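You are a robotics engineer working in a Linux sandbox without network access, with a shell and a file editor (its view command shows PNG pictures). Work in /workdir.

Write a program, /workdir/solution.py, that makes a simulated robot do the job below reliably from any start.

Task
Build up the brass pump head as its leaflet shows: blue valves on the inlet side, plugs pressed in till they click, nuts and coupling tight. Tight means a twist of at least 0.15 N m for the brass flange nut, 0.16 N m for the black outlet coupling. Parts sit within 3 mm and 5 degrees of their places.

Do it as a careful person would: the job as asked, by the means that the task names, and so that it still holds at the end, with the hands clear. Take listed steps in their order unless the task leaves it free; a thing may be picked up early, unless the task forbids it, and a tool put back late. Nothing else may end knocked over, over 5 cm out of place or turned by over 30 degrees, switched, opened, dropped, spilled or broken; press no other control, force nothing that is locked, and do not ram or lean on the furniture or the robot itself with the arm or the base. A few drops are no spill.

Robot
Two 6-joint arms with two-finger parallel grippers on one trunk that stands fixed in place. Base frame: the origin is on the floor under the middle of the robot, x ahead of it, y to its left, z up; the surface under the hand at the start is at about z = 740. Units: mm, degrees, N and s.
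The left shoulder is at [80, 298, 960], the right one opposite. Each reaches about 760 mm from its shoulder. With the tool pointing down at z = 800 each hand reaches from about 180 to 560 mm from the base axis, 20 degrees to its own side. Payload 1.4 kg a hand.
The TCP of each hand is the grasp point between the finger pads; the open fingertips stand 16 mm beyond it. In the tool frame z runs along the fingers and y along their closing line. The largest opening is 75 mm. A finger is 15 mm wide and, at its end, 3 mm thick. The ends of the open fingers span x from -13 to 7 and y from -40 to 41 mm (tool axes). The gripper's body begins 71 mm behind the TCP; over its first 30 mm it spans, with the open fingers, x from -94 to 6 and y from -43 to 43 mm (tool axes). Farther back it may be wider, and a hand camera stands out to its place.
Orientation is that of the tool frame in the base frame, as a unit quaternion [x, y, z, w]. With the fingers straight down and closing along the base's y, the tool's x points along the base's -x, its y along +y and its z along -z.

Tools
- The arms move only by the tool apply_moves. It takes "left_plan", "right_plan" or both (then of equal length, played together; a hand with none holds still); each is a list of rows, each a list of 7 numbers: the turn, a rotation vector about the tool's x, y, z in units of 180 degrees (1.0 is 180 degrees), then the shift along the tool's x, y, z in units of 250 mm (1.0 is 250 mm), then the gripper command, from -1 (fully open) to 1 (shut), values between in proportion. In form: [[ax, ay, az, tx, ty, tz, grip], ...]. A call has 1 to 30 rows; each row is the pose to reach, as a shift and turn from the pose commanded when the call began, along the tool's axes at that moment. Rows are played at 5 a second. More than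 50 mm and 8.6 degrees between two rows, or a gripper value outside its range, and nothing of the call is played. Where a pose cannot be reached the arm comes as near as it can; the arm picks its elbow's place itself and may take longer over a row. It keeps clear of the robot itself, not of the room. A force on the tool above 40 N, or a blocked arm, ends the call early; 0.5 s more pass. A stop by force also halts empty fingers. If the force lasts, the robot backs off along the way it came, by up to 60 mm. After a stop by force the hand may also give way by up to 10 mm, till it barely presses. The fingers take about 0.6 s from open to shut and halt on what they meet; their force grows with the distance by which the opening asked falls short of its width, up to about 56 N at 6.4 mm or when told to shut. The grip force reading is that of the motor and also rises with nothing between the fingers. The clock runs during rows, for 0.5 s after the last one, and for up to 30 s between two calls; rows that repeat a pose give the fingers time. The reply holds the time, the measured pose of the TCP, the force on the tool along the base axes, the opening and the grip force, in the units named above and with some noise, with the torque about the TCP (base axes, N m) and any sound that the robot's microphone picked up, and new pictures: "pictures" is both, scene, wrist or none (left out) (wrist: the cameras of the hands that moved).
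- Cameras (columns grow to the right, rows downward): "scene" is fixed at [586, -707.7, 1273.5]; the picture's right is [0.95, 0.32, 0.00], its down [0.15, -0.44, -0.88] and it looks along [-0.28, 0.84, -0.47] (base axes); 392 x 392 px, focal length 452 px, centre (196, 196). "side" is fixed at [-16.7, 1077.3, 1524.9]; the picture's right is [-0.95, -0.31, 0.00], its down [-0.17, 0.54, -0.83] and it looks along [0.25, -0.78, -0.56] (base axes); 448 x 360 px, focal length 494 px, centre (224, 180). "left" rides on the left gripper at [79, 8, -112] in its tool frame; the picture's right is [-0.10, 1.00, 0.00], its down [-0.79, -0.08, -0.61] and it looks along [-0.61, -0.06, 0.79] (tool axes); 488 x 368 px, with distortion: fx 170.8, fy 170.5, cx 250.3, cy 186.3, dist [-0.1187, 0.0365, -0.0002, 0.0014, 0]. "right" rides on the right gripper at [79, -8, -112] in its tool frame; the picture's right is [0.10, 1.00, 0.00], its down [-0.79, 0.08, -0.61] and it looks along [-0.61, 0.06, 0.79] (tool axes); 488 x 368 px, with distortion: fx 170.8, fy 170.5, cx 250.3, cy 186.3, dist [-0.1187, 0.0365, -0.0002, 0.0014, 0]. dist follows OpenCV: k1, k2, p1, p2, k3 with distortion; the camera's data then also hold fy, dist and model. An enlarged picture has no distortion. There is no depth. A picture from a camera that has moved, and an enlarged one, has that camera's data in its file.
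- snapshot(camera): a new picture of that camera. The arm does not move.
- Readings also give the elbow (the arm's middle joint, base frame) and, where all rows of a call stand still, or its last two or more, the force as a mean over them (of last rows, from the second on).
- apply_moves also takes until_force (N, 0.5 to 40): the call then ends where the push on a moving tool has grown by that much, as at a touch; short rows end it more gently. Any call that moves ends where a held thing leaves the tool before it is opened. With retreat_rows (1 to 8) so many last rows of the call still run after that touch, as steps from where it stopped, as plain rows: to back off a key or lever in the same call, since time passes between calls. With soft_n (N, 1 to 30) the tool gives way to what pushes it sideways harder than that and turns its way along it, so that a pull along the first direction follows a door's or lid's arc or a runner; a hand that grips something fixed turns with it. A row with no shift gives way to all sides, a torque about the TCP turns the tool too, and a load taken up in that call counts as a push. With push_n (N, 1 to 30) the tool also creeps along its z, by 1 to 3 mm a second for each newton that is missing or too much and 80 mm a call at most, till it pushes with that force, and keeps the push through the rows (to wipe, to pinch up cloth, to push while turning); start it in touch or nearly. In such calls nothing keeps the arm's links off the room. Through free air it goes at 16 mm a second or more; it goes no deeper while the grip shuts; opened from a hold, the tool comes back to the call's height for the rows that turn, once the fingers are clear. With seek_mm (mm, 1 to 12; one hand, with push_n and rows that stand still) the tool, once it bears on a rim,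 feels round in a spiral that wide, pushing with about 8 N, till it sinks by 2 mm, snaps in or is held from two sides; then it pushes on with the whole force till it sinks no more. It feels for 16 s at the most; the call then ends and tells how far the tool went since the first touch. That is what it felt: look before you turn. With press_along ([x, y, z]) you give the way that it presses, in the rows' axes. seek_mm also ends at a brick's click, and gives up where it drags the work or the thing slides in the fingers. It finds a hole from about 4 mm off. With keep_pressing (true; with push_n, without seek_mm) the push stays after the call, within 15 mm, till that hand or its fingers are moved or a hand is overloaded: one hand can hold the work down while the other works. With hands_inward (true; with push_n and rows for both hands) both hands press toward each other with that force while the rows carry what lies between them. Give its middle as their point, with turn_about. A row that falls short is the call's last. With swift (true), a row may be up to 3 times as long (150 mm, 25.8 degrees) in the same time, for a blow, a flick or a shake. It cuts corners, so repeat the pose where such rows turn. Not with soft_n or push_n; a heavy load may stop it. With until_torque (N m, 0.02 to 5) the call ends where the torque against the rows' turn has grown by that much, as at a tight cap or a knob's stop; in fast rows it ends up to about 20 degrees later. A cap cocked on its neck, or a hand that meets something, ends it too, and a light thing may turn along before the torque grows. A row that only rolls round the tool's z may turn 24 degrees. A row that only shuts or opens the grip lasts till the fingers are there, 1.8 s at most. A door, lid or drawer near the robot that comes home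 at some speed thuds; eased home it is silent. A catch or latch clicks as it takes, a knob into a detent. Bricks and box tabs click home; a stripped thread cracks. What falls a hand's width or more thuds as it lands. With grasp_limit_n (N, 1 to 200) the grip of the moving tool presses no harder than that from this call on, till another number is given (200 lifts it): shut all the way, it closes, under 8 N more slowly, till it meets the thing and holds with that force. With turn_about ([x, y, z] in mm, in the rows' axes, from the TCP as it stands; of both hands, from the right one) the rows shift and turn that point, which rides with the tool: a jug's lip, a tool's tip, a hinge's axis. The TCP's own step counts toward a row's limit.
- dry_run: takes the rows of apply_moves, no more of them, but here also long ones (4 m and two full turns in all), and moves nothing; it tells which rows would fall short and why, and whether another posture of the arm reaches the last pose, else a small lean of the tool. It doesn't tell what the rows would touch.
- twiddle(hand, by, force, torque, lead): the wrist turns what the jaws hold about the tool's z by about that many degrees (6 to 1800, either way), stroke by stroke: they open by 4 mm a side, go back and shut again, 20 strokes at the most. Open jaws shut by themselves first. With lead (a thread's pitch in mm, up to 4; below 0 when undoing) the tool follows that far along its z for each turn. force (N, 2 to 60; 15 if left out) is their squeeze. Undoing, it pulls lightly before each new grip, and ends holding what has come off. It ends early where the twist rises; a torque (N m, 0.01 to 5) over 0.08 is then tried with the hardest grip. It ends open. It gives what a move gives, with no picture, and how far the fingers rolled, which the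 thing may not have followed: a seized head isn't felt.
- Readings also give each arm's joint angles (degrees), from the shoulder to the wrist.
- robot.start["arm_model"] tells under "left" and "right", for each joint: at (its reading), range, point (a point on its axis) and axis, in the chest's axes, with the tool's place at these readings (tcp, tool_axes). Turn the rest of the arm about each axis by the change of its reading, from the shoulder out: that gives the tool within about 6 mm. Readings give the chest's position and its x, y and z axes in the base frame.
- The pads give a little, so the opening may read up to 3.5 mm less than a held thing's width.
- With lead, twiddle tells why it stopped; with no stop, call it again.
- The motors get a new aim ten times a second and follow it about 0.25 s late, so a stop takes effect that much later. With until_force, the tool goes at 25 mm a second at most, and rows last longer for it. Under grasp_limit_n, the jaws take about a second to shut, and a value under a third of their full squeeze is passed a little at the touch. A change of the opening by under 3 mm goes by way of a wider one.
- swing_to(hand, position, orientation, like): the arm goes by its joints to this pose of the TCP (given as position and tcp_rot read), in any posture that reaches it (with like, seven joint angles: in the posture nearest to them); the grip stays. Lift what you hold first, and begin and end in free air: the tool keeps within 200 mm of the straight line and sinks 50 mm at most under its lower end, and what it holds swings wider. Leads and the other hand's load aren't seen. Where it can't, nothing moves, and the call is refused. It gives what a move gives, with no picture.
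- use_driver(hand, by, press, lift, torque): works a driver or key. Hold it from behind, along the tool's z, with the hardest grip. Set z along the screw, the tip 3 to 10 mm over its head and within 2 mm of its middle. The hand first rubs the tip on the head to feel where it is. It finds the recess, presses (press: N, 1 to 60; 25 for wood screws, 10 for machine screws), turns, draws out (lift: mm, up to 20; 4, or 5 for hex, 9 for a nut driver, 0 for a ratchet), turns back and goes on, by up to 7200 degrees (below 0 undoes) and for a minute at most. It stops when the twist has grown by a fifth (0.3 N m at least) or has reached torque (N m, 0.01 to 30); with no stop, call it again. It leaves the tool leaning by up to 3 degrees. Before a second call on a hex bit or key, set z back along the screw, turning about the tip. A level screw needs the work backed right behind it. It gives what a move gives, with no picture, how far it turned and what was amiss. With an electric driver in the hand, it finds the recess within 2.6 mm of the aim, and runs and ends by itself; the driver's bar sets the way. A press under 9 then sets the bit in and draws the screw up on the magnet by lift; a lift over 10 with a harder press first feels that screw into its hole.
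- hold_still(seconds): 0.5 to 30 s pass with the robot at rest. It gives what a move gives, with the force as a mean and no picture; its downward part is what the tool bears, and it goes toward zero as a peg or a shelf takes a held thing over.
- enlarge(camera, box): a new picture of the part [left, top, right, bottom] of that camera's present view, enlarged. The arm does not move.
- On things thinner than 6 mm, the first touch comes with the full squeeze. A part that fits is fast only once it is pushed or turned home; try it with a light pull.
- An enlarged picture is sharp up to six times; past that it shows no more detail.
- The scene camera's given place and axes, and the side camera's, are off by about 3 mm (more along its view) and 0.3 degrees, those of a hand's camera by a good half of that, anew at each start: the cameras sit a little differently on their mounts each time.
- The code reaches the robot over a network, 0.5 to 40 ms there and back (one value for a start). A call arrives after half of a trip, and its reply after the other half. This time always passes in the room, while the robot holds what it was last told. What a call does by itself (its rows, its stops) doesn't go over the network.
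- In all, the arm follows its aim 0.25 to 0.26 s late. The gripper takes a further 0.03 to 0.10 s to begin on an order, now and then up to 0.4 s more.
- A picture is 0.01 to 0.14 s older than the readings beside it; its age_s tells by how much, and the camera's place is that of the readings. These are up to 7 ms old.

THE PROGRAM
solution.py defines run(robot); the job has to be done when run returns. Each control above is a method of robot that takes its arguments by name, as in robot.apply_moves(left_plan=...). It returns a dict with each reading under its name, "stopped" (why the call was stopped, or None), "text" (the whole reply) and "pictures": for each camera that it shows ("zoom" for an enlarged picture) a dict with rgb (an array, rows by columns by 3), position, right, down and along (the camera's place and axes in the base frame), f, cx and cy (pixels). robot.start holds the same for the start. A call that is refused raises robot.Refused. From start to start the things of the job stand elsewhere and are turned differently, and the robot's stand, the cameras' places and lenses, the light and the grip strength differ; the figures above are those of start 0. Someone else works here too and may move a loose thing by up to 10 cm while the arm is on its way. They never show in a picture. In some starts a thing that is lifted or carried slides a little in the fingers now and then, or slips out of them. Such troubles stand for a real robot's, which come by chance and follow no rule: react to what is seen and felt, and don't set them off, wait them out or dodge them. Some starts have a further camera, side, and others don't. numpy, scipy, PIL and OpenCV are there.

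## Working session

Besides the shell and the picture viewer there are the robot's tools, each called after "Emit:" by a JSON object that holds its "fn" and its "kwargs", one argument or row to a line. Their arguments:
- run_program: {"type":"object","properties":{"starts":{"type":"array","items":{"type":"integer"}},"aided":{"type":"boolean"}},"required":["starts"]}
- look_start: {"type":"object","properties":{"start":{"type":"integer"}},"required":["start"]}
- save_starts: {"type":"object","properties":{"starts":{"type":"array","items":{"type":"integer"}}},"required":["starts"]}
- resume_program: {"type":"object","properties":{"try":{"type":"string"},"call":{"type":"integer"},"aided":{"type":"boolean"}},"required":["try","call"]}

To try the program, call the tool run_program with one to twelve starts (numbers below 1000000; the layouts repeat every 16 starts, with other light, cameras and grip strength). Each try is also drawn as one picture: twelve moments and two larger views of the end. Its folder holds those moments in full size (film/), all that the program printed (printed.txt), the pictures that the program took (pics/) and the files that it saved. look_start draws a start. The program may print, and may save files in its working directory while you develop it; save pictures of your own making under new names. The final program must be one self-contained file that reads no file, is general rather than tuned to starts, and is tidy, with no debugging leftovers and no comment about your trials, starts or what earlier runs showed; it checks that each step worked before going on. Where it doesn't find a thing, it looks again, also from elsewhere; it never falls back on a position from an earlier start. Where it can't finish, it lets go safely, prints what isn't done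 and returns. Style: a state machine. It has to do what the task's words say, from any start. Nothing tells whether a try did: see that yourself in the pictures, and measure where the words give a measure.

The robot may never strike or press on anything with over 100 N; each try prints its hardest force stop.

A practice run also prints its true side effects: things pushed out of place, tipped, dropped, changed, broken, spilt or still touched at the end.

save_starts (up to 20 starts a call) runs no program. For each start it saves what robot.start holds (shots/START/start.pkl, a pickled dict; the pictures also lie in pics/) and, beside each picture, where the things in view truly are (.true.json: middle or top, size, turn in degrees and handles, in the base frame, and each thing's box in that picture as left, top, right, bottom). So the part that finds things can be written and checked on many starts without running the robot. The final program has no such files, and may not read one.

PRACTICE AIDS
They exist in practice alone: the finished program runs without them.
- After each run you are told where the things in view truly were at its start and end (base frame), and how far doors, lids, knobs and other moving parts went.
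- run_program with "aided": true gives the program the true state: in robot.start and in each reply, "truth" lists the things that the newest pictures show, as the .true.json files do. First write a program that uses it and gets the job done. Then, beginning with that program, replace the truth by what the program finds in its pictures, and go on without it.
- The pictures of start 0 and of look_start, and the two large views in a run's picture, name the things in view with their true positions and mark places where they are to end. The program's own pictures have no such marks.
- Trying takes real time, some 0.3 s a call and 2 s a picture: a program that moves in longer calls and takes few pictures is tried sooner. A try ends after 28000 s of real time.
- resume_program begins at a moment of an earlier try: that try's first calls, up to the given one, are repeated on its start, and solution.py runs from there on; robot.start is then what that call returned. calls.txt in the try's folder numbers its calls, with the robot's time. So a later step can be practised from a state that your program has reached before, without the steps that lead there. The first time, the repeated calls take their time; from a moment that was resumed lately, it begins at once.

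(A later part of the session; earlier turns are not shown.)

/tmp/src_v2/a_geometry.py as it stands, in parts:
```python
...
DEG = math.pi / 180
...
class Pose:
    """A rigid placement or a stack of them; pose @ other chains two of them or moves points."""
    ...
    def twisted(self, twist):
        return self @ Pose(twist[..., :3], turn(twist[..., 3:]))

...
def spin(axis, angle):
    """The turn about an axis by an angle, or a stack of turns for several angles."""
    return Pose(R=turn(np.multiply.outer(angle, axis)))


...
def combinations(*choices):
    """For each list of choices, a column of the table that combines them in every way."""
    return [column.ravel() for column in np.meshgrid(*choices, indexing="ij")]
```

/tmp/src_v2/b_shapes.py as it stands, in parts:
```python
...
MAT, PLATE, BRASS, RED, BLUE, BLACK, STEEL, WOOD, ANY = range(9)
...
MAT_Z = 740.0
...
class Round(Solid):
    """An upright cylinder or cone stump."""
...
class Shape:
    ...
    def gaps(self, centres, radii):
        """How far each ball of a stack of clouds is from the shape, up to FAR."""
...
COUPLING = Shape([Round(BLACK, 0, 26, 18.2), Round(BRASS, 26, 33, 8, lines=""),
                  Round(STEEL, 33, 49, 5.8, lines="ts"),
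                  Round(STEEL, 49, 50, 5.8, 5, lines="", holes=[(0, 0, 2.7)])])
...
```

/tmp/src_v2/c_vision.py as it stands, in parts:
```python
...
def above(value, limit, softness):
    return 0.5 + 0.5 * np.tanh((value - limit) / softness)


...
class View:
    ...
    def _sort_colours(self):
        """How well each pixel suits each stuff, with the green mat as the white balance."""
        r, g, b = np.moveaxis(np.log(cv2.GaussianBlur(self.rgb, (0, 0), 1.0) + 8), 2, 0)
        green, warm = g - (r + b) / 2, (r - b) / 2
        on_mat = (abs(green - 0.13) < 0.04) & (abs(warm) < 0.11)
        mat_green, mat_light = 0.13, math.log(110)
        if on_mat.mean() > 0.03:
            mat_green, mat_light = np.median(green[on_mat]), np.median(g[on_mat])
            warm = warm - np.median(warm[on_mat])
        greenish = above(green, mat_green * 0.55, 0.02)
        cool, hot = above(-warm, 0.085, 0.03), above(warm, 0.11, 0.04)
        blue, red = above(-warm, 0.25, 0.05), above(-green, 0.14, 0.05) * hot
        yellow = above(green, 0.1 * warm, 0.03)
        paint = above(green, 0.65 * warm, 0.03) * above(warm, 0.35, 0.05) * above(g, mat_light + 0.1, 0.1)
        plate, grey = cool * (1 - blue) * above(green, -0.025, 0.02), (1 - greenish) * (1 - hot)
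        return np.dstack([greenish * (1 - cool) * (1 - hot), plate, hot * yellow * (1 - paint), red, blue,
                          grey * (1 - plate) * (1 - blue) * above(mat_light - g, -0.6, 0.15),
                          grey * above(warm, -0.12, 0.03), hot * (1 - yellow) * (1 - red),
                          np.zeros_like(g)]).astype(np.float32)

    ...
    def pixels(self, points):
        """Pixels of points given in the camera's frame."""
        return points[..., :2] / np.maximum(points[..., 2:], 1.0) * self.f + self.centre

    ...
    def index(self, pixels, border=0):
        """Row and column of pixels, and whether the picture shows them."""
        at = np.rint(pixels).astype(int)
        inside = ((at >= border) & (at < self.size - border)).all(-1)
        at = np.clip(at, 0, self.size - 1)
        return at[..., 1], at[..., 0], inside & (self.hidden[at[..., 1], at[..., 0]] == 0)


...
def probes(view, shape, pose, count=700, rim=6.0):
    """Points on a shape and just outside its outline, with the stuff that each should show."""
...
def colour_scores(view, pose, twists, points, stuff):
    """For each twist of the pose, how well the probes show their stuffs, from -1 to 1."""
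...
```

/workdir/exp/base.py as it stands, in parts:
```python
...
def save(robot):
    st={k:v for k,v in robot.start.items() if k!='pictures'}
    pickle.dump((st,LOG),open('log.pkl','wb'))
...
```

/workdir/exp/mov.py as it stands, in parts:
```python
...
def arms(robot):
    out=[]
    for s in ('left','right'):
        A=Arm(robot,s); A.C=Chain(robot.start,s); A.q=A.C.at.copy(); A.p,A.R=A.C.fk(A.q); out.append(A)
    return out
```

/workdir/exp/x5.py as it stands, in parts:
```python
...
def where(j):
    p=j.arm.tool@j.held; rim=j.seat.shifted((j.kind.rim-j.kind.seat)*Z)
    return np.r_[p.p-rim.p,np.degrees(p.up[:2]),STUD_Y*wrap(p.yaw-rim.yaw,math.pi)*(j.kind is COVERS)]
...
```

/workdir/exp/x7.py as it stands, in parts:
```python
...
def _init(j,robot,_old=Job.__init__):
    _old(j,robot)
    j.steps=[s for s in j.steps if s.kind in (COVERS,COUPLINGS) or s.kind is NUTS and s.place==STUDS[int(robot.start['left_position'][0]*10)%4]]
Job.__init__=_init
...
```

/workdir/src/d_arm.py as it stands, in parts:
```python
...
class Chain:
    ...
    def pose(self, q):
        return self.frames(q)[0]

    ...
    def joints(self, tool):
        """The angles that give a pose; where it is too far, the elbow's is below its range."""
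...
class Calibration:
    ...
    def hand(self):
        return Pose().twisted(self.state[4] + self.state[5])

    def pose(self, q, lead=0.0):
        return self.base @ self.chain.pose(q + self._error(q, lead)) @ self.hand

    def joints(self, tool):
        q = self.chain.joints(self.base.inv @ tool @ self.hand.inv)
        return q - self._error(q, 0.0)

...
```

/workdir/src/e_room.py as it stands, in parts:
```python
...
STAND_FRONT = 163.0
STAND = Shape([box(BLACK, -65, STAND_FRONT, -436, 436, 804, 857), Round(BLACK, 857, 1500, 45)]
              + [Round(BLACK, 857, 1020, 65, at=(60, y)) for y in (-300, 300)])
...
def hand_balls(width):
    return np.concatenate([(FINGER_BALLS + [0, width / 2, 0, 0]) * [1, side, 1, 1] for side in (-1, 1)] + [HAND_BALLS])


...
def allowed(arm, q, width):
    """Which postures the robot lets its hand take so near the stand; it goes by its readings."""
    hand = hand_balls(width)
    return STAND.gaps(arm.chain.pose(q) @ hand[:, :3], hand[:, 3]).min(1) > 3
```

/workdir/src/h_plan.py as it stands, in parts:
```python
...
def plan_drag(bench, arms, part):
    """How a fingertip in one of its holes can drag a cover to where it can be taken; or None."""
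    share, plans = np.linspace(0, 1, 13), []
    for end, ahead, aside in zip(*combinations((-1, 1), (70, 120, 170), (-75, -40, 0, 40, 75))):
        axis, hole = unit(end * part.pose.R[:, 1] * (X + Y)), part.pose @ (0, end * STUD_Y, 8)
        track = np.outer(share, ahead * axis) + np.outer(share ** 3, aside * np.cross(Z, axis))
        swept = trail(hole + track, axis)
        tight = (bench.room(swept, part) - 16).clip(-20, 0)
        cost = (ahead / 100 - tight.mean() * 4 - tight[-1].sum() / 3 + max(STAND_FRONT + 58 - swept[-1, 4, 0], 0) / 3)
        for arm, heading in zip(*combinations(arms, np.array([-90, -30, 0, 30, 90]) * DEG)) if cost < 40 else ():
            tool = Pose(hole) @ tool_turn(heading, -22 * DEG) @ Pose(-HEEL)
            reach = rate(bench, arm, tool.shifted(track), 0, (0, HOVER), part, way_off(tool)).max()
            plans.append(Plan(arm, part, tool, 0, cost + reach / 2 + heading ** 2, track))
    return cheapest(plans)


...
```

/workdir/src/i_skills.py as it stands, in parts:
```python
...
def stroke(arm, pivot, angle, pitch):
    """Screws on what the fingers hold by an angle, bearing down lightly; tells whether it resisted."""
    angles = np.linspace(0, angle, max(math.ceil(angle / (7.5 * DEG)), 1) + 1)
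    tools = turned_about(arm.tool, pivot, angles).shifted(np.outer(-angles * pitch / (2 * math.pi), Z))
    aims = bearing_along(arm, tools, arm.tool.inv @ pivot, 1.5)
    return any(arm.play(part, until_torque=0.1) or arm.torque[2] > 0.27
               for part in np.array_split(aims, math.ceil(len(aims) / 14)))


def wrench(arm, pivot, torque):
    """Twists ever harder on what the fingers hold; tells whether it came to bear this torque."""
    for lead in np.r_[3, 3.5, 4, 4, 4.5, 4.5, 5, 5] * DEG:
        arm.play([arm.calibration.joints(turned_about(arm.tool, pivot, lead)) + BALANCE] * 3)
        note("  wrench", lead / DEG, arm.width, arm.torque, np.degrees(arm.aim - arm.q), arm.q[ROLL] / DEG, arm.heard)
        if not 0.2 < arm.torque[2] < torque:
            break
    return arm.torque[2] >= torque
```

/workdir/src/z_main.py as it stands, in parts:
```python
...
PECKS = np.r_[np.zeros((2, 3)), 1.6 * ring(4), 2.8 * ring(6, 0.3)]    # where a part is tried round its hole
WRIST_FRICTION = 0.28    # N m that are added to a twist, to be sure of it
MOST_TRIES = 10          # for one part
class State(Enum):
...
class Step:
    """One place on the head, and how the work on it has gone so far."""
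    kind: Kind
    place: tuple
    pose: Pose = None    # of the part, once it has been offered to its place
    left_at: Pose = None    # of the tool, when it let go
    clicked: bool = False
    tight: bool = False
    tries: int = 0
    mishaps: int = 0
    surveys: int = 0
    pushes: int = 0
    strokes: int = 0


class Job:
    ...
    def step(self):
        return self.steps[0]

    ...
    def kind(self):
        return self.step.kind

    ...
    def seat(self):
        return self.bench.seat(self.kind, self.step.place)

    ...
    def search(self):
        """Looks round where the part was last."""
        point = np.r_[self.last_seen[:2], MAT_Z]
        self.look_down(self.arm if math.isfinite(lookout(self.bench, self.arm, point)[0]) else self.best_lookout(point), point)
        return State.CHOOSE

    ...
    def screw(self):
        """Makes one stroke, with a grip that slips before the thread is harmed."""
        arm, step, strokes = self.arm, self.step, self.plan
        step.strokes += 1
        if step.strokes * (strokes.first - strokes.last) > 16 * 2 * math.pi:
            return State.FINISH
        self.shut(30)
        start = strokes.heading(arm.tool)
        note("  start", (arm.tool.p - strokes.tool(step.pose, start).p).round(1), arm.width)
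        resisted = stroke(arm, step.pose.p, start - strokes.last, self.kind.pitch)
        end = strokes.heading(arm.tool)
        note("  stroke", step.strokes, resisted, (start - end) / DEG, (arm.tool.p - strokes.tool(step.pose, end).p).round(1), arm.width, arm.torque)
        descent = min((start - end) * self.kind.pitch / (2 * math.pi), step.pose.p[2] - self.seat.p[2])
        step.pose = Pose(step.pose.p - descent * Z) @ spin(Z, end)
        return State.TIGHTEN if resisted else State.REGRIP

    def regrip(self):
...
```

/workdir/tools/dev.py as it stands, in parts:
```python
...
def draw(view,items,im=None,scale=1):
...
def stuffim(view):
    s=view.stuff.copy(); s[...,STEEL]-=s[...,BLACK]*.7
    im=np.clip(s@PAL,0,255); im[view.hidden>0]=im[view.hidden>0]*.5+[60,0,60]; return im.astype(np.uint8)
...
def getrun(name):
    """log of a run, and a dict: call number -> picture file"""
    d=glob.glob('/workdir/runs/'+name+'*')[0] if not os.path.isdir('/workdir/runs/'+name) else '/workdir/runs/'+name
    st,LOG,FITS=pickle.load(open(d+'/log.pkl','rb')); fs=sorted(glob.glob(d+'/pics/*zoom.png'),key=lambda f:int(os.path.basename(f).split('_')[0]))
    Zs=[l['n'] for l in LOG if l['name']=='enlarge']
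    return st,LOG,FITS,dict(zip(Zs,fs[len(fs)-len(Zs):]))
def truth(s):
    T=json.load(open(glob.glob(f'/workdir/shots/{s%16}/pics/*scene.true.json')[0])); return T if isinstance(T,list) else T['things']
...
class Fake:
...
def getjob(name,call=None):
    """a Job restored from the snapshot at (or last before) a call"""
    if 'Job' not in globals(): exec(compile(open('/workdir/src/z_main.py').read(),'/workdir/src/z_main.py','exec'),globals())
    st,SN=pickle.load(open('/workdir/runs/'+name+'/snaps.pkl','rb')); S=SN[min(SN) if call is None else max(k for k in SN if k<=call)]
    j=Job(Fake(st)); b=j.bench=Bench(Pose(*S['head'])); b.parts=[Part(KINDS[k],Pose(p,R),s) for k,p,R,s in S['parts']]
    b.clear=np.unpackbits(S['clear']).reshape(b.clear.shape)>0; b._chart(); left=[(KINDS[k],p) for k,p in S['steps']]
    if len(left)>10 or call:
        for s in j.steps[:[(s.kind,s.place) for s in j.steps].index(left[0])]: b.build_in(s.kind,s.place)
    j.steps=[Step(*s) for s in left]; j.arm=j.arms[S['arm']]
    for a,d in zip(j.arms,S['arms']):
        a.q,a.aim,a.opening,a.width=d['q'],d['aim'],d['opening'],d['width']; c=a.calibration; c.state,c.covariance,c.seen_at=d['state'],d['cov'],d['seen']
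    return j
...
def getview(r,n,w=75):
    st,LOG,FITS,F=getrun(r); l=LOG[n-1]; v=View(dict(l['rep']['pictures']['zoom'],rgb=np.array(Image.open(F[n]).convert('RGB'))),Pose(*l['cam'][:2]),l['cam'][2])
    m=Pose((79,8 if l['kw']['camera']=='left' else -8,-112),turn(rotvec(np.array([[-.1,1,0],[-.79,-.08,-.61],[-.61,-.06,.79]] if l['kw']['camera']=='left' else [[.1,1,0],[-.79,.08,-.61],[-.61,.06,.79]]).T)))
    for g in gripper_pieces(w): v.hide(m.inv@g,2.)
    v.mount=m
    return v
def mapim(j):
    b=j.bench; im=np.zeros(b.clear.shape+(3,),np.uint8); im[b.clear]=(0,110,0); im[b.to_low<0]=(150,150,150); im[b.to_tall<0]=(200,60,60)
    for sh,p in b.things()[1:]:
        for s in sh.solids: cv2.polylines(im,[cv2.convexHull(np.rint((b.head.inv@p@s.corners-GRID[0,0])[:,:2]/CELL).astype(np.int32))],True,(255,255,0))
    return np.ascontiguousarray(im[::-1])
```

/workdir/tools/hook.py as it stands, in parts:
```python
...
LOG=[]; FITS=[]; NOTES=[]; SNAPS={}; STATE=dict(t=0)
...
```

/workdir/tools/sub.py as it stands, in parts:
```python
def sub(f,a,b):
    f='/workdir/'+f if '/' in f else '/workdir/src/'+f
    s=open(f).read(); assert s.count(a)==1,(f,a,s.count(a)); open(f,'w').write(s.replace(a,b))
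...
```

```bash
cd /workdir && cat > /tmp/b1.py <<'E'
from dev import *
ims=[]
for r in sorted(glob.glob('/workdir/runs/018_*')):
    r=os.path.basename(r); st,LOG,FITS,F=getrun(r)
    c=[f for f in FITS if f['name']=='COUPLING' and f['support']>.45]
    c=[f for f in c if abs((Pose(*f['cam'])@Pose(*f['pose'])).p[2]-MAT_Z)<3 and (Pose(*f['cam'])@Pose(*f['pose'])).tilt<.1]
    c=c[:1]+c[2:3] if r!='018_start63' else [f for f in c if f['n'] in(285,290)]
    for f in c:
        v=getview(r,f['n'],49); p=Pose(*f['pose'])
        pts,stuff=probes(v,COUPLING,p); row,col,sh=v.index(v.pixels(p@pts)); k=(stuff==BLACK)&sh
        rr,g,b=np.log(v.rgb[row[k],col[k]]+8).T
        print(r,f['n'],'sup %.2f col %.2f'%(f['support'],colour_scores(v,p,np.zeros((1,6)),pts,stuff)[0]),v.stuff[row[k],col[k]].mean(0),'green %.3f warm %.3f'%(np.median(g-(rr+b)/2),np.median(rr-b)/2), 'steel',v.stuff[row[stuff==STEEL],col[stuff==STEEL]].mean(0)[[0,6]])
        if len(ims)<12 or '63' in r: ims+=[cv2.resize(draw(v,[(COUPLING,p,(0,255,255))]),(200,200)),cv2.resize(stuffim(v),(200,200))]
Image.fromarray(np.vstack([np.hstack(ims[i:i+8]) for i in range(0,16,8)])).save('/workdir/view/d2.png')
E
./py /tmp/b1.py
```

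```text
018_start48 60 sup 0.68 col 0.80 [0.   0.02 0.09 0.   0.   0.88 0.81 0.01 0.  ] green -0.030 warm -0.123 steel [0.02 0.83]
018_start49 47 sup 0.48 col 0.39 [0.11 0.12 0.02 0.   0.   0.75 0.83 0.   0.  ] green -0.034 warm -0.026 steel [0.07 0.77]
018_start49 301 sup 0.57 col 0.60 [0.06 0.16 0.02 0.   0.   0.75 0.85 0.   0.  ] green -0.028 warm -0.039 steel [0.27 0.46]
018_start51 57 sup 0.60 col 0.65 [0.06 0.03 0.05 0.   0.   0.85 0.87 0.   0.  ] green -0.015 warm 0.000 steel [0.01 0.84]
018_start55 46 sup 0.59 col 0.76 [0.11 0.01 0.05 0.   0.   0.82 0.82 0.01 0.  ] green -0.030 warm -0.052 steel [0.   0.79]
018_start55 310 sup 0.65 col 0.75 [0.11 0.01 0.05 0.   0.   0.82 0.82 0.01 0.  ] green -0.027 warm -0.048 steel [0.   0.81]
018_start56 53 sup 0.53 col 0.59 [0.06 0.21 0.02 0.   0.   0.71 0.84 0.   0.  ] green -0.015 warm -0.076 steel [0.18 0.65]
018_start57 49 sup 0.63 col 0.73 [0.09 0.05 0.03 0.   0.   0.82 0.86 0.01 0.  ] green -0.027 warm -0.051 steel [0.04 0.76]
018_start58 23 sup 0.72 col 0.59 [0.03 0.23 0.03 0.   0.   0.7  0.82 0.01 0.  ] green -0.018 warm -0.088 steel [0.15 0.61]
018_start60 54 sup 0.59 col 0.49 [0.07 0.02 0.05 0.   0.   0.86 0.87 0.   0.  ] green -0.026 warm 0.007 steel [0.08 0.76]
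018_start61 34 sup 0.62 col 0.70 [0.06 0.1  0.03 0.   0.   0.8  0.86 0.01 0.  ] green -0.044 warm 0.036 steel [0.01 0.79]
018_start62 46 sup 0.75 col 0.81 [0.   0.01 0.1  0.   0.   0.88 0.88 0.01 0.  ] green -0.022 warm 0.000 steel [0.01 0.82]
018_start63 285 sup 0.52 col 0.27 [0.05 0.29 0.03 0.   0.   0.62 0.79 0.   0.  ] green -0.008 warm -0.030 steel [0.3  0.42]
018_start63 290 sup 0.62 col 0.60 [0.11 0.15 0.03 0.   0.   0.72 0.82 0.   0.  ] green 0.000 warm 0.000 steel [0.13 0.61]
```

View /workdir/view/d2.png

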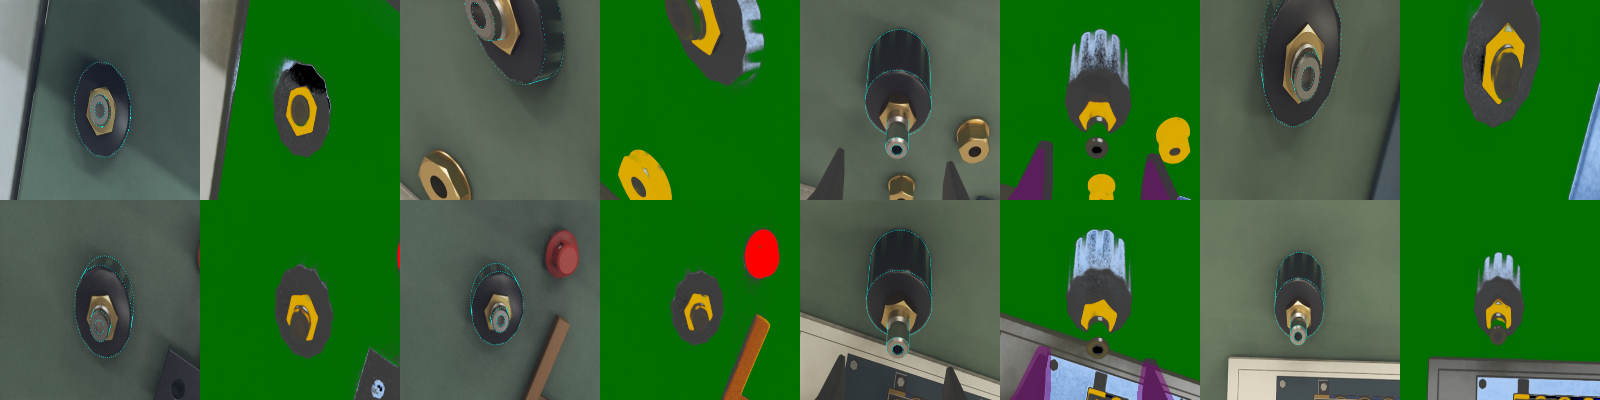

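```bash
cd /workdir && cp -r src /tmp/src_v3 && cat > /tmp/e1.py <<'E'
from sub import *
sub('c_vision.py','''        plate, grey = cool * (1 - blue) * above(green, -0.025, 0.02), (1 - greenish) * (1 - hot)
''','''        plate, grey = cool * (1 - blue) * above(green, -0.025, 0.02), (1 - greenish) * (1 - hot)
        dark = np.maximum(grey * (1 - plate) * above(mat_light - g, -0.6, 0.15), (1 - hot) * above(mat_light - g, 0.7, 0.12))
''')
sub('c_vision.py','''                          grey * (1 - plate) * (1 - blue) * above(mat_light - g, -0.6, 0.15),
                          grey * above(warm, -0.12, 0.03), hot''','''                          dark * (1 - blue), grey * above(warm, -0.12, 0.03), hot''')
sub('b_shapes.py','Round(STEEL, 33, 49, 5.8, lines="ts")','Round(ANY, 33, 49, 5.8, lines="ts")')
E
cat tools/sub.py; ./py /tmp/e1.py; ./py /tmp/b1.py | cut -c1-90
cat > /tmp/b2.py <<'E'
from dev import *
import re
D=[]
for r in sorted(glob.glob('/workdir/runs/01[5-8]_*')):
    r=os.path.basename(r)
    try: st,LOG,FITS,files=getrun(r); j=Job(Fake(st))
    except Exception as e: continue
    cmd={}; W={'left':75,'right':75}
    for L in LOG:
        rep=L['rep']
        if L['name']=='swing_to': s=L['kw']['hand']; cmd[s]=Pose(L['kw']['position'],Rotation.from_quat(L['kw']['orientation']).as_matrix())
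        if L['name']=='apply_moves':
            s='left' if 'left_plan' in L['kw'] else 'right'; arm=j.arms[s=='right']
            if s in cmd:
                R=np.array(L['kw'][s+'_plan']); P=cmd[s].twisted(np.c_[R[:,3:6]*250,R[:,:3]*np.pi]); cmd[s]=P[-1]
                h=hand_balls(W[s]); g=STAND.gaps(P@h[:,:3],h[:,3])
                m=re.search(r"row (\d+): the arm would meet the robot's body; short by ([\d.]+)",rep['text'])
                k=int(m[1])-1 if m else len(R)
                for i in range(min(k+1,len(R))):
                    if g[i].min()<14 or i==k: D.append((r,L['n'],i,i==k,float(m[2]) if i==k else 0,s,W[s],g[i].min(),h[g[i].argmin()],P[i]@h[g[i].argmin(),:3],np.degrees(arm.chain.joints(P[i])),P[i].p,P[i].R))
                if rep['stopped'] or m: cmd={}
            W[s]=rep[s+'_width']
pickle.dump(D,open('/tmp/keep.pkl','wb'))
for d in D:
    if d[3]: print(*d[:3],'short',d[4],d[5],d[6],'gap %.1f'%d[7],d[8].round(),d[9].round(),d[10].round())
print('passed:')
seen=set()
for d in sorted((d for d in D if not d[3]),key=lambda d:d[7]):
    if (d[0],d[1]) not in seen and len(seen)<22: seen.add((d[0],d[1])); print(*d[:3],d[5],d[6],'gap %.1f'%d[7],d[8].round(),d[9].round(),d[10].round())
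E
./py /tmp/b2.py
```

```text
def sub(f,a,b):
    f='/workdir/'+f if '/' in f else '/workdir/src/'+f
    s=open(f).read(); assert s.count(a)==1,(f,a,s.count(a)); open(f,'w').write(s.replace(a,b))
def between(f,a,b,new):
    f='/workdir/'+f if '/' in f else '/workdir/src/'+f
    s=open(f).read(); assert s.count(a)==1,(f,a,s.count(a)); i=s.index(a); j=s.index(b,i) if b else len(s); open(f,'w').write(s[:i]+new+s[j:])
018_start48 60 sup 0.68 col 0.81 [0.   0.02 0.09 0.   0.   0.88 0.81 0.01 0.  ] green -0.0
018_start49 47 sup 0.48 col 0.43 [0.11 0.12 0.02 0.   0.   0.8  0.83 0.   0.  ] green -0.0
018_start49 301 sup 0.57 col 0.76 [0.06 0.16 0.02 0.   0.   0.85 0.85 0.   0.  ] green -0.
018_start51 57 sup 0.60 col 0.66 [0.06 0.03 0.05 0.   0.   0.85 0.87 0.   0.  ] green -0.0
018_start55 46 sup 0.59 col 0.78 [0.11 0.01 0.05 0.   0.   0.82 0.82 0.01 0.  ] green -0.0
018_start55 310 sup 0.65 col 0.76 [0.11 0.01 0.05 0.   0.   0.82 0.82 0.01 0.  ] green -0.
018_start56 53 sup 0.53 col 0.81 [0.06 0.21 0.02 0.   0.   0.9  0.84 0.   0.  ] green -0.0
018_start57 49 sup 0.63 col 0.78 [0.09 0.05 0.03 0.   0.   0.85 0.86 0.01 0.  ] green -0.0
018_start58 23 sup 0.72 col 0.85 [0.03 0.23 0.03 0.   0.   0.93 0.82 0.01 0.  ] green -0.0
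018_start60 54 sup 0.59 col 0.50 [0.07 0.02 0.05 0.   0.   0.86 0.87 0.   0.  ] green -0.0
018_start61 34 sup 0.62 col 0.76 [0.06 0.1  0.03 0.   0.   0.85 0.86 0.01 0.  ] green -0.0
018_start62 46 sup 0.75 col 0.81 [0.   0.01 0.1  0.   0.   0.88 0.88 0.01 0.  ] green -0.0
018_start63 285 sup 0.52 col 0.53 [0.05 0.29 0.03 0.   0.   0.83 0.79 0.   0.  ] green -0.
018_start63 290 sup 0.62 col 0.73 [0.11 0.15 0.03 0.   0.   0.81 0.82 0.   0.  ] green 0.0
017_start47 126 19 short 10.0 right 74.6 gap 1.6 [  6. -39.  14.   2.] [ 114. -259.  949.] [ 21. -14. 128.  86.   3.  66.]
017_start47 128 16 short 7.0 right 0.0 gap -3.1 [-2.  2. 14.  2.] [ 160. -237.  855.] [ 19.  -3. 139.  66.   4.  73.]
017_start47 130 0 short 28.0 right 0.0 gap -9.9 [ 6. -2. 14.  2.] [ 155. -227.  836.] [ 18.   2. 140.  61.   2.  77.]
017_start47 133 1 short 6.0 right 0.0 gap -1.3 [-2.  2. 14.  2.] [ 163. -233.  857.] [ 19.  -4. 138.  66.   3.  73.]
017_start47 147 18 short 6.0 right 74.8 gap 2.4 [  6. -39.  14.   2.] [ 117. -261.  954.] [ 22. -17. 127.  86.   3.  61.]
017_start47 149 18 short 9.0 right 0.0 gap -4.4 [ 2.  2. 14.  2.] [ 158. -233.  854.] [ 19.  -3. 139.  65.   4.  73.]
017_start47 151 0 short 23.0 right 0.0 gap -10.6 [ 6. -2. 14.  2.] [ 154. -227.  841.] [ 18.   0. 140.  62.   2.  75.]
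017_start47 154 1 short 5.0 right 0.0 gap -1.2 [ 2.  2. 14.  2.] [ 162. -229.  857.] [ 19.  -4. 138.  65.   3.  72.]
017_start47 167 18 short 6.0 right 74.9 gap 2.4 [  6. -39.  14.   2.] [ 117. -261.  954.] [ 22. -17. 127.  86.   3.  61.]
017_start47 169 17 short 3.0 right 0.0 gap 0.5 [-6.  2. 14.  2.] [ 162. -240.  859.] [ 19.  -5. 139.  67.   4.  72.]
017_start47 171 0 short 23.0 right 0.0 gap -10.8 [ 6. -2. 14.  2.] [ 154. -227.  841.] [ 18.   0. 140.  62.   2.  75.]
017_start47 174 1 short 6.0 right 0.0 gap -1.3 [ 2.  2. 14.  2.] [ 162. -230.  857.] [ 19.  -4. 139.  65.   4.  72.]
017_start47 186 18 short 6.0 right 74.8 gap 2.5 [  6. -39.  14.   2.] [ 117. -261.  954.] [ 22. -17. 127.  86.   3.  61.]
017_start47 188 17 short 6.0 right 0.0 gap -2.3 [-6.  2. 14.  2.] [ 162. -240.  856.] [ 19.  -4. 139.  66.   4.  72.]
017_start47 190 0 short 27.0 right 0.0 gap -10.5 [ 6. -2. 14.  2.] [ 154. -227.  838.] [ 18.   1. 140.  61.   2.  76.]
017_start47 193 1 short 5.0 right 0.0 gap -1.0 [-2.  2. 14.  2.] [ 163. -233.  857.] [ 19.  -4. 139.  66.   3.  72.]
017_start47 208 18 short 6.0 right 75.0 gap 2.5 [  6. -39.  14.   2.] [ 117. -261.  954.] [ 22. -17. 127.  86.   3.  61.]
017_start47 210 17 short 3.0 right 0.0 gap 0.5 [-6.  2. 14.  2.] [ 162. -239.  859.] [ 19.  -4. 139.  67.   4.  72.]
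017_start47 212 0 short 23.0 right 0.0 gap -10.8 [ 6. -2. 14.  2.] [ 154. -227.  841.] [ 18.   0. 140.  62.   2.  75.]
017_start47 215 1 short 5.0 right 0.0 gap -1.2 [-2.  2. 14.  2.] [ 163. -233.  857.] [ 20.  -4. 138.  66.   4.  72.]
017_start47 242 17 short 3.0 right 74.8 gap 3.1 [  6. -39.  14.   2.] [ 119. -263.  958.] [ 24. -19. 127.  86.   3.  56.]
017_start47 244 20 short 6.0 right 0.0 gap -2.8 [-2.  2. 14.  2.] [ 159. -236.  856.] [ 20.  -4. 139.  65.   4.  71.]
017_start47 246 0 short 21.0 right 0.0 gap -11.9 [ 6. -2. 14.  2.] [ 153. -227.  844.] [ 19.  -1. 140.  62.   3.  73.]
017_start47 249 1 short 5.0 right 0.0 gap -0.5 [-2.  2. 14.  2.] [ 161. -233.  858.] [ 20.  -5. 139.  65.   4.  70.]
017_start47 262 18 short 5.0 right 74.8 gap 2.5 [  6. -39.  14.   2.] [ 117. -261.  954.] [ 22. -17. 127.  86.   3.  61.]
017_start47 264 17 short 6.0 right 0.0 gap -2.4 [-6.  2. 14.  2.] [ 162. -240.  856.] [ 19.  -4. 139.  66.   4.  72.]
017_start47 266 0 short 26.0 right 0.0 gap -10.8 [ 6. -2. 14.  2.] [ 154. -228.  838.] [ 18.   1. 141.  61.   2.  76.]
017_start47 269 1 short 5.0 right 0.0 gap -1.6 [-2.  2. 14.  2.] [ 163. -234.  857.] [ 19.  -4. 139.  66.   4.  72.]
018_start48 94 3 short 8.0 left 42.8 gap 4.5 [-69. -32. -62.  11.] [177.  -8. 864.] [-58.  21. 129.  17.  15.  41.]
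018_start57 102 1 short 4.0 left 42.7 gap 5.3 [ -4. -32. -62.  11.] [179. -81. 858.] [-67.  43.  89.  41.  12.  18.]
018_start57 114 1 short 3.0 left 42.7 gap 5.8 [ -4. -32. -62.  11.] [180. -90. 858.] [-66.  38.  97.  26.  15.  16.]
018_start60 128 0 short 4.0 right 43.0 gap 4.6 [ -4. -32. -62.  11.] [ 179. -148.  851.] [ 26.   8. 156.  11. -24. 101.]
018_start62 144 2 short 6.0 left 43.0 gap 6.1 [ -2.  31. -45.  10.] [179. 157. 836.] [-28.   9. 149.  25.  13. -99.]
018_start62 157 4 short 9.0 left 43.0 gap 3.9 [ -2.  31. -45.  10.] [176. 153. 825.] [ -28.   12.  150.   21.   14. -100.]
018_start62 170 3 short 3.0 left 43.0 gap 6.4 [ -2.  31. -45.  10.] [179. 156. 829.] [-28.  10. 150.  23.  12. -99.]
018_start62 183 1 short 5.0 left 43.0 gap 6.8 [ -2.  31. -45.  10.] [179. 157. 843.] [-28.   7. 149.  27.  13. -99.]
018_start62 196 2 short 8.0 left 43.0 gap 6.0 [ -2.  31. -45.  10.] [179. 157. 835.] [-28.   9. 150.  25.  13. -99.]
018_start62 209 3 short 6.0 left 43.0 gap 5.9 [ -2.  31. -45.  10.] [178. 156. 829.] [-28.  10. 150.  23.  13. -99.]
018_start62 222 3 short 4.0 left 43.0 gap 6.3 [ -2.  31. -45.  10.] [179. 156. 829.] [-28.  10. 150.  23.  13. -99.]
018_start62 235 4 short 5.0 left 43.0 gap 5.9 [ -2.  31. -45.  10.] [178. 156. 822.] [ -28.   12.  150.   21.   13. -100.]
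018_start63 102 6 short 4.0 right 42.5 gap 5.3 [ -2. -31. -45.  10.] [ 178. -206.  807.] [  7.  19. 154.  17. -20.  84.]
passed:
017_start47 149 17 right 0.0 gap 0.4 [-6.  2. 14.  2.] [ 162. -239.  859.] [ 20.  -4. 139.  67.   4.  72.]
018_start48 108 5 right 43.0 gap 0.6 [  88.    6. -126.   15.] [ 178. -106.  859.] [ 63.  29. 121.  14.  -5. -11.]
017_start47 244 19 right 0.0 gap 1.7 [-6.  2. 14.  2.] [ 161. -239.  860.] [ 20.  -5. 139.  66.   4.  70.]
017_start47 128 15 right 0.0 gap 2.2 [-6.  2. 14.  2.] [ 162. -240.  861.] [ 19.  -4. 138.  67.   4.  73.]
017_start47 269 0 right 0.0 gap 2.3 [ 2.  2. 14.  2.] [ 163. -229.  861.] [ 20.  -5. 138.  66.   4.  71.]
017_start47 126 18 right 74.6 gap 2.6 [  6. -39.  14.   2.] [ 117. -261.  954.] [ 23. -17. 127.  86.   3.  61.]
017_start47 174 0 right 0.0 gap 2.7 [ 6.  2. 14.  2.] [ 162. -225.  861.] [ 20.  -5. 138.  66.   4.  72.]
017_start47 215 0 right 0.0 gap 2.8 [ 2.  2. 14.  2.] [ 164. -227.  861.] [ 20.  -5. 138.  66.   4.  72.]
017_start47 133 0 right 0.0 gap 2.8 [ 2.  2. 14.  2.] [ 164. -228.  861.] [ 20.  -4. 138.  66.   3.  73.]
017_start47 154 0 right 0.0 gap 2.8 [ 6.  2. 14.  2.] [ 162. -224.  861.] [ 20.  -5. 138.  66.   3.  72.]
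018_start48 109 0 right 43.0 gap 2.9 [  88.    6. -126.   15.] [ 181. -105.  849.] [ 62.  31. 122.  11.  -5. -11.]
017_start47 264 16 right 0.0 gap 2.9 [-6.  2. 14.  2.] [ 161. -240.  861.] [ 19.  -5. 138.  67.   4.  71.]
017_start32 153 9 left 74.9 gap 2.9 [-27. -47. -45.  10.] [175.  61. 856.] [-43.  11. 150. -14.  43.  46.]
017_start47 188 16 right 0.0 gap 2.9 [-6.  2. 14.  2.] [ 162. -239.  861.] [ 19.  -5. 138.  67.   4.  71.]
017_start47 193 0 right 0.0 gap 3.0 [ 2.  2. 14.  2.] [ 164. -228.  861.] [ 20.  -5. 138.  66.   3.  72.]
017_start47 249 0 right 0.0 gap 3.3 [-2.  2. 14.  2.] [ 164. -231.  862.] [ 21.  -6. 138.  66.   4.  70.]
017_start47 147 17 right 74.8 gap 4.5 [  6. -39.  14.   2.] [ 120. -263.  959.] [ 24. -19. 126.  86.   3.  56.]
017_start47 167 17 right 74.9 gap 4.5 [  6. -39.  14.   2.] [ 120. -263.  959.] [ 24. -19. 126.  86.   3.  56.]
017_start47 186 17 right 74.8 gap 4.7 [  6. -39.  14.   2.] [ 120. -263.  959.] [ 24. -19. 126.  86.   3.  56.]
017_start47 262 17 right 74.8 gap 4.7 [  6. -39.  14.   2.] [ 120. -263.  959.] [ 24. -19. 126.  86.   3.  56.]
017_start47 208 17 right 75.0 gap 4.7 [  6. -39.  14.   2.] [ 120. -263.  959.] [ 24. -19. 126.  86.   3.  56.]
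018_start48 94 2 left 42.8 gap 4.7 [-64. -31. -45.  10.] [177. -10. 853.] [-58.  20. 129.  18.  15.  41.]
```

```bash
cd /workdir && grep -B6 -A12 "DRAG" runs/018_start62/notes.txt | cut -c1-200 | head -40; cat /tmp/pl.py; cat /tmp/pl3.py; ls runs/018_start62
```

```text
[91 114s]   dragplan left 7.82 [-42. 34. 122. 40. 15. -39.] [183.86 101.89 754.45] [39.91 120.03 0.]
[91 114s] APPROACH
[93 120s]   sight 0.77 563 [0.72 0.42 1.04]
[95 120s]   identify cover 0.75 [186.2 26.4 751.3] tilt 33 heading 0
[95 120s]   plan None
[95 120s]   dragplan left 7.90 [-42. 34. 122. 40. 15. -38.] [183.91 102.41 754.72] [39.85 120.05 0.]
[95 120s] DRAG
[98 132s]   trim [-2.77 2.65 0.] [-0.27 1.06 0.43 -0.42 0.59 -0.59]
[99 134s]   trim [-2.15 1.7 0.] [-0.14 0.44 0.23 -0.89 0.35 -0.32]
[100 136s]   trim [-1.45 0.93 0.] [-0.12 0.38 0.21 -1.18 0.33 -0.32]
[101 138s]   trim [-1.48 0.75 0.] [-0.1 0.41 0.24 -1.48 0.3 -0.32]
[102 139s]   trim [-1.47 -0.17 0.] [-0.11 0.34 0.17 -1.57 0.12 -0.22]
[103 141s]   hooked [-7.26 1.91 -5.31]
[105 146s]   dragged [25.14 111.14 -7.78] [39.85 120.05 0.] [0.66 1.67 -1.09 -2.38 -3.09 1.07] [-5.5 -1.8 5.9]
[107 148s] SEARCH
[111 151s]   identify cover 0.77 [193.6 134.9 743.4] tilt 0 heading 168
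[111 151s] CHOOSE cover (27.0, 0)
[111 151s]   plan None
[111 151s]   plan None
[111 151s]   dragplan left 15.37 [-48. 38. 116. 40. 16. -45.] [178.22 60.53 747.78] [-14.16 -68.55 0.]
[111 151s] APPROACH
[115 157s]   identify cover 0.77 [193.5 134.6 743.5] tilt 0 heading 168
[115 157s]   plan None
[115 157s]   plan None
[115 157s]   dragplan left 15.38 [-48. 38. 116. 40. 16. -45.] [178.17 60.15 747.89] [-14.12 -68.56 0.]
[115 157s] DRAG
[118 168s]   trim [-1.09 3.3 0.] [-0.37 1.53 0.27 -0.23 0.81 -0.53]
[119 169s]   trim [0.06 -0.69 0.] [-0.1 0.39 0.23 0.72 0.88 -0.32]
[120 171s]   hooked [-2.14 -1.31 1.74]
[122 176s]   dragged [-11.82 -45.63 -6.52] [-14.12 -68.56 0.] [-1.07 2.04 -1.31 -2.82 0.76 -1.26] [-0.3 9. 6.8]
[124 178s] SEARCH
[128 183s]   identify cover 0.74 [185.3 113.3 744.5] tilt 0 heading 162
[128 183s] CHOOSE cover (27.0, 0)
[128 183s]   plan left 16.75 [-28. 16. 151. 15. 13. -100.] lean 14
[128 183s] APPROACH
[132 186s]   identify cover 0.73 [185.4 112.9 744.1] tilt 0 heading 162
[132 186s]   plan None
[132 186s]   plan None
from dev import *
for r in sys.argv[1:]:
    j=getjob(r); b=j.bench; j.steps=[Step(k,p) for k in KINDS for p in k.places]; print(r,b.head.p)
    while j.steps:
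        t=time.time(); parts=sorted([p for p in b.parts if p.kind is j.kind],key=lambda p:norm(p.middle-j.seat.p)); n=0
        for n,p in enumerate(j.plans(parts)):
            if p: break
        if not parts or not p: print('  ',j.kind.name,'NONE',[x.middle for x in parts])
        else:
            held=p.tool.inv@p.part.pose; s=plan_strokes(b,j.arms,j.kind,j.step.place) if j.kind.twist else None
            if p.cost>7 or n or s: print('  ',j.kind.name,n,p.part.middle.round(),p.arm.side,round(p.cost,1),'lean',round(180-p.tool.tilt/DEG),f'{time.time()-t:.1f}s',s and (s.arm.side,round(s.lean/DEG),round((s.first-s.last)/DEG),round(float(s.cost),1)))
            b.parts.remove(p.part)
        b.build_in(j.kind,j.steps.pop(0).place)
from dev import *
# planning on the true layouts, nominal calibration
H=pickle.load(open('exp/heads.pkl','rb'))
HP={0:(405,34),1:(507,34),2:(405,-17),3:(407,-67),4:(405,34),5:(405,-17),6:(456,-17),7:(554,-63),8:(546,100),9:(405,33),10:(505,37),11:(505,-17),12:(403,82),13:(407,-117),14:(405,33),15:(406,-117)}
NM={'blue':BLUE_VALVES,'red c':RED_VALVES,'valve plug':PLUGS,'cover':COVERS,'nut':NUTS,'jetter':JETTERS,'coupling':COUPLINGS}
for s in map(int,sys.argv[1:]):
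    j=getjob('015_start19'); b=j.bench=Bench(Pose([*HP[s],740])); b.clear[:]=True; b._chart()
    for a in j.arms: a.calibration=Calibration(a.chain)
    j.steps=[Step(k,p) for k in KINDS for p in k.places]
    for st in j.steps[:12]: b.build_in(st.kind,st.place)
    j.steps=j.steps[12:14]
    for t in truth(s):
        k=next((v for n,v in NM.items() if n in t['name']),None)
        if k is COVERS: b.parts.append(Part(k,Pose(t['centre'])@spin(Z,wrap((t['yaw']+90)*DEG,math.pi))@(spin(Y,-t['tilt']*DEG) if t['tilt']>10 else Pose())@Pose(-k.shape.middle)))
        elif k in(NUTS,JETTERS,COUPLINGS): b.parts.append(Part(k,Pose([*t['centre'][:2],740])))
    print(s)
    while j.steps:
        t=time.time(); parts=sorted([p for p in b.parts if p.kind is j.kind],key=lambda p:norm(p.middle-j.seat.p))
        for n,p in enumerate(j.plans(parts)):
            if p and (len(parts)==1): print('   ',n,p.part.middle.round(),round(p.part.heading/DEG),p.arm.side,round(p.cost,1),'tool z',p.tool.up,p.track[-1] if p.track is not None else '','at',(p.part.pose.inv@p.tool@PAD.p).round(),np.degrees(p.arm.calibration.joints(p.tool)).round(),f'{time.time()-t:.1f}s')
            if p and len(parts)>1: break
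        b.parts.remove(p.part if p else parts[0]); b.build_in(j.kind,j.steps.pop(0).place)
calls.txt
film
film.png
log.pkl
notes.txt
pics
printed.txt
snaps.pkl
solution.py
```

```bash
cd /workdir && ./py tools/show.py 018_start62 94 127 5 330 && cp view/a.png view/d3.png; cat > /tmp/b3.py <<'E'
from dev import *
j=getjob('018_start62',111); im=mapim(j); Image.fromarray(cv2.resize(im,None,fx=1.6,fy=1.6)).save('/workdir/view/d4.png'); print(j.bench.head.p,j.bench.head.yaw/DEG)
for t in truth(14): print(t['name'],t.get('centre') or t.get('top'),t.get('size'))
E
./py /tmp/b3.py | grep -vE "valve|nut" | cut -c1-120
```

```text
[402.38  31.41 740.  ] 0.07497903941848359
large jetter [331.0, -265.0, 753.0] [16.0, 16.0, 26.0]
```

View /workdir/view/d3.png

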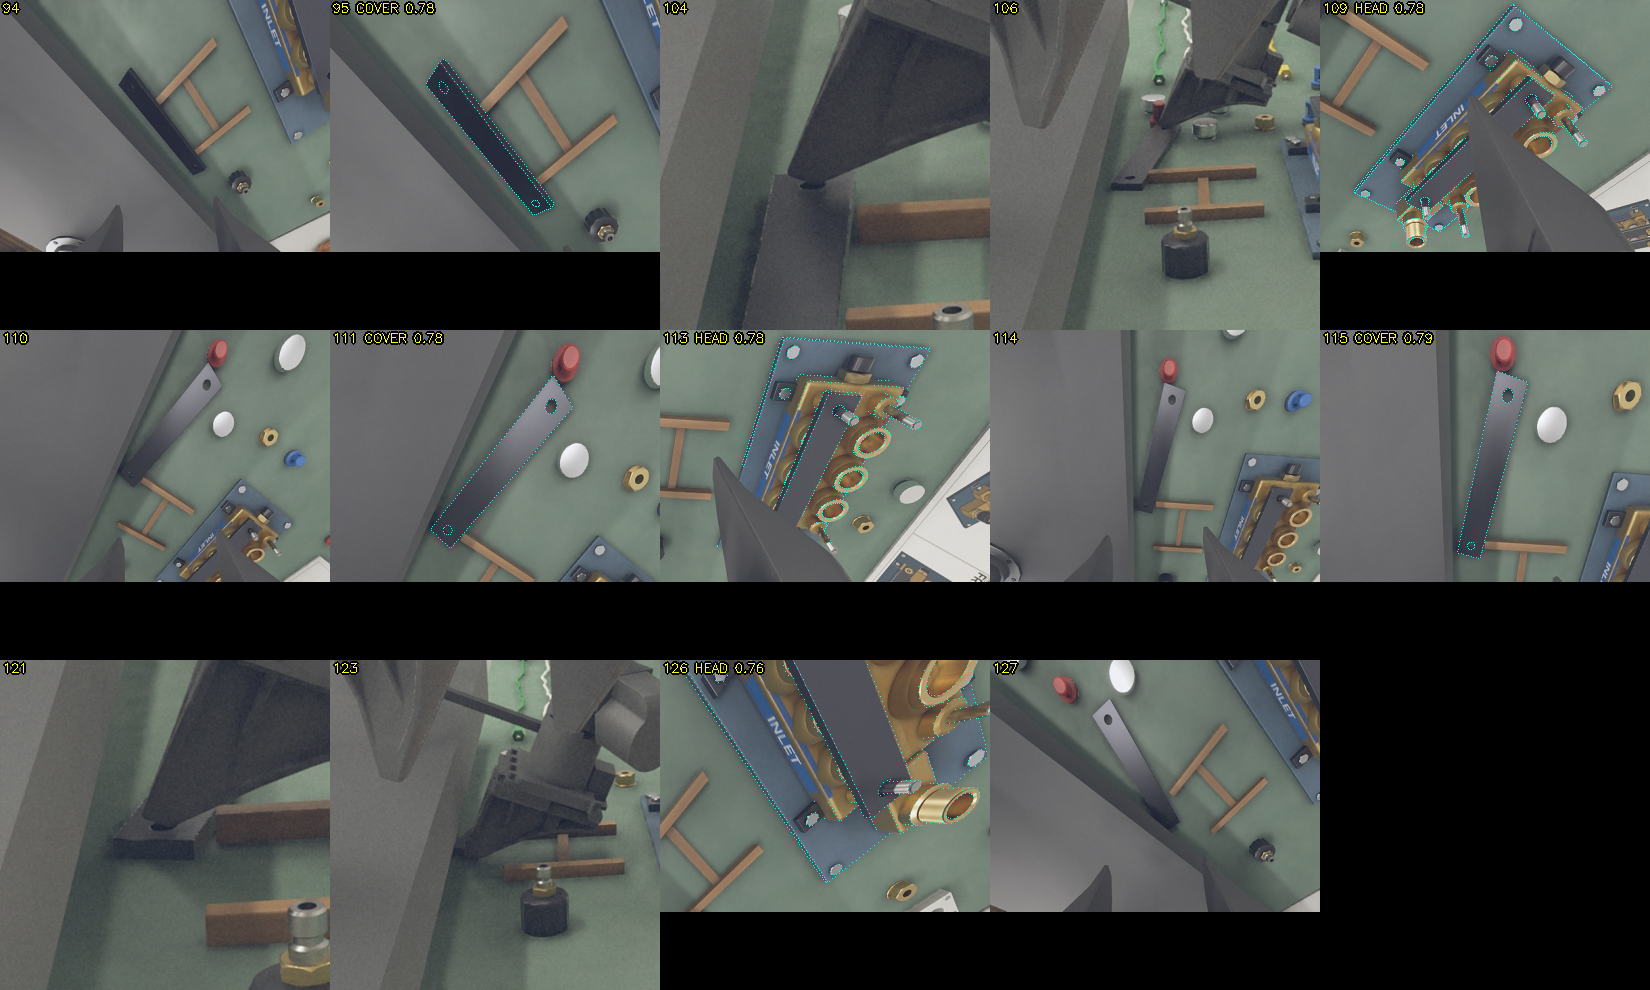

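View /workdir/view/d4.png

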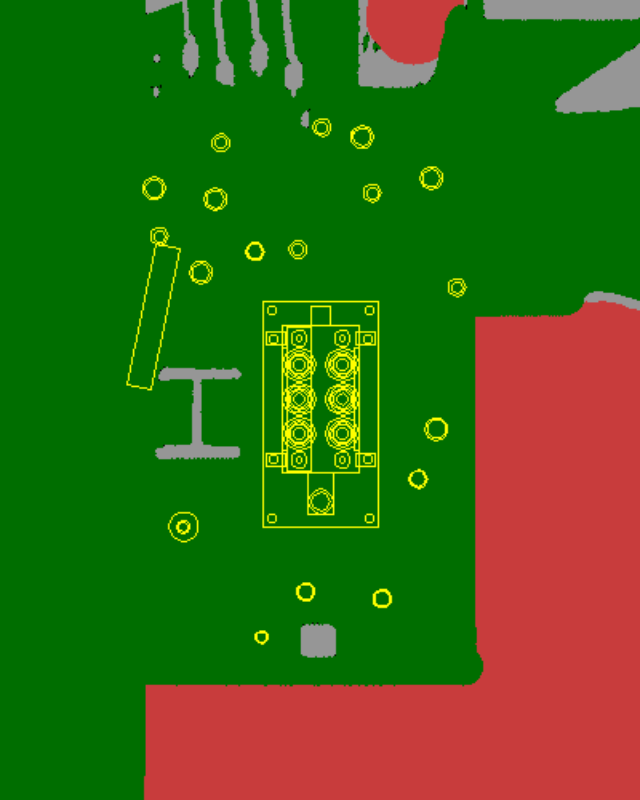

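```bash
cd /workdir && cat > /tmp/e2.py <<'E'
from sub import *
sub('e_room.py','''    return STAND.gaps(arm.chain.pose(q) @ hand[:, :3], hand[:, 3]).min(1) > 3''','''    return STAND.gaps(arm.chain.pose(q) @ hand[:, :3], hand[:, 3] * np.where(hand[:, 3] < 12, 1.55, 1)).min(1) > 3.5''')
sub('h_plan.py','''        cost = (ahead / 100 - tight.mean() * 4 - tight[-1].sum() / 3 + max(STAND_FRONT + 58 - swept[-1, 4, 0], 0) / 3)
        for arm, heading in zip(*combinations(arms, np.array([-90, -30, 0, 30, 90]) * DEG)) if cost < 40 else ():
''','''        before, after = np.maximum(STAND_FRONT + 58 - swept[[0, -1], 4, 0], 0)
        cost = ahead / 100 - tight.mean() * 4 - tight[-1].sum() / 3 + after / 3 + 20 * (after > before)
        for arm, heading in zip(*combinations(arms, np.array([-90, -30, 0, 30, 90]) * DEG)) if cost < 45 else ():
''')
sub('i_skills.py','until_torque=0.1)','until_torque=0.2)')
sub('z_main.py','WRIST_FRICTION = 0.28','WRIST_FRICTION = 0.34')
sub('i_skills.py','np.r_[3, 3.5, 4, 4, 4.5, 4.5, 5, 5]','np.r_[3, 3.5, 4, 4.5, 4.5, 5, 5, 5.5, 5.5, 6]')
sub('z_main.py','''    strokes: int = 0
''','''    strokes: int = 0
    turns: float = 0.0
''')
sub('z_main.py','''        if step.strokes * (strokes.first - strokes.last) > 16 * 2 * math.pi:
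''','''        if step.strokes > 100 or step.turns > 16:
''')
sub('z_main.py','''        descent = min((start - end) * self.kind.pitch / (2 * math.pi), step.pose.p[2] - self.seat.p[2])
        step.pose = Pose(step.pose.p - descent * Z) @ spin(Z, end)
        return State.TIGHTEN if resisted else State.REGRIP
''','''        turns = (start - end) / (2 * math.pi)
        proud = max(step.pose.p[2] - self.seat.p[2] - turns * self.kind.pitch, 0)
        step.turns += turns
        step.pose = Pose(self.seat.p + proud * Z) @ spin(Z, end)
        return State.TIGHTEN if resisted or not proud else State.REGRIP
''')
E
./py /tmp/e2.py; timeout 500 ./py /tmp/pl3.py 9 13 15 12 14; python3 tools/build.py; sed -i 's/globals().get(.CAP.,2600)/globals().get("CAP",2900)/' tools/hook.py; python3 tools/build.py
```

```text
9
    0 [205. -82. 752.] 4 right 9.7 tool z [-0.14  0.63 -0.76]  at [ 0. -0.  4.] [ 39.  15. 154. -11. -35. -45.] 0.2s
    1 [205. -82. 752.] 4 left 8.0 tool z [-0.23 -0.19 -0.96]  at [ 0. -0.  5.] [-64.  48.  88.  40.  17.  20.] 0.4s
    2 [205. -82. 752.] 4 right 1.4 tool z [-0.37  0.   -0.93] [ 44.79 -67.04  -0.  ] at [ -5. -76.  15.] [ 29.  33. 124.  43. -11.  28.] 3.0s
13
    0 [ 202. -111.  756.] -7 right 8.1 tool z [-0.26 -0.18 -0.95]  at [-1. -0.  1.] [ 54.  37. 115.  46.  -6. -31.] 0.2s
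    1 [ 202. -111.  756.] -7 right 6.6 tool z [-0.24  0.03 -0.97]  at [-1.  0.  0.] [ 50.  28. 126.  34. -12. -33.] 0.4s
    2 [ 202. -111.  756.] -7 right 1.4 tool z [-0.37  0.   -0.93] [ 65.91 -78.62   0.  ] at [ -5. -77.  15.] [ 26.  28. 131.  41.  -9.  24.] 3.1s
15
    0 [ 192. -155.  754.] 12 right 9.0 tool z [-0.27  0.15 -0.95]  at [ -0. -22.   3.] [ 16.  18. 149.  26. -13.  94.] 0.1s
    1 [ 192. -155.  754.] 12 right 8.5 tool z [-0.27  0.15 -0.95]  at [ -0. -22.   3.] [ 16.  18. 149.  26. -13.  94.] 0.4s
    2 [ 192. -155.  754.] 12 right 1.4 tool z [-0.37  0.   -0.93] [ 53.68 -60.15  -0.  ] at [ -5. -75.  15.] [ 16.  29. 131.  42.  -6.  15.] 2.3s
12
    2 [173.  49. 744.] -1 left 3.0 tool z [-0.37  0.   -0.93] [ 77.96 168.67   0.  ] at [-5. 76. 15.] [-39.  32. 128.  38.  14. -37.] 2.0s
14
    1 [189.  28. 751.] 0 right 1.4 tool z [-0.37  0.   -0.93] [ 75. -70.   0.] at [ -0. -76.  17.] [ 48.  39. 111.  45. -16.  46.] 2.2s
built [] 2092
built [] 2092
```

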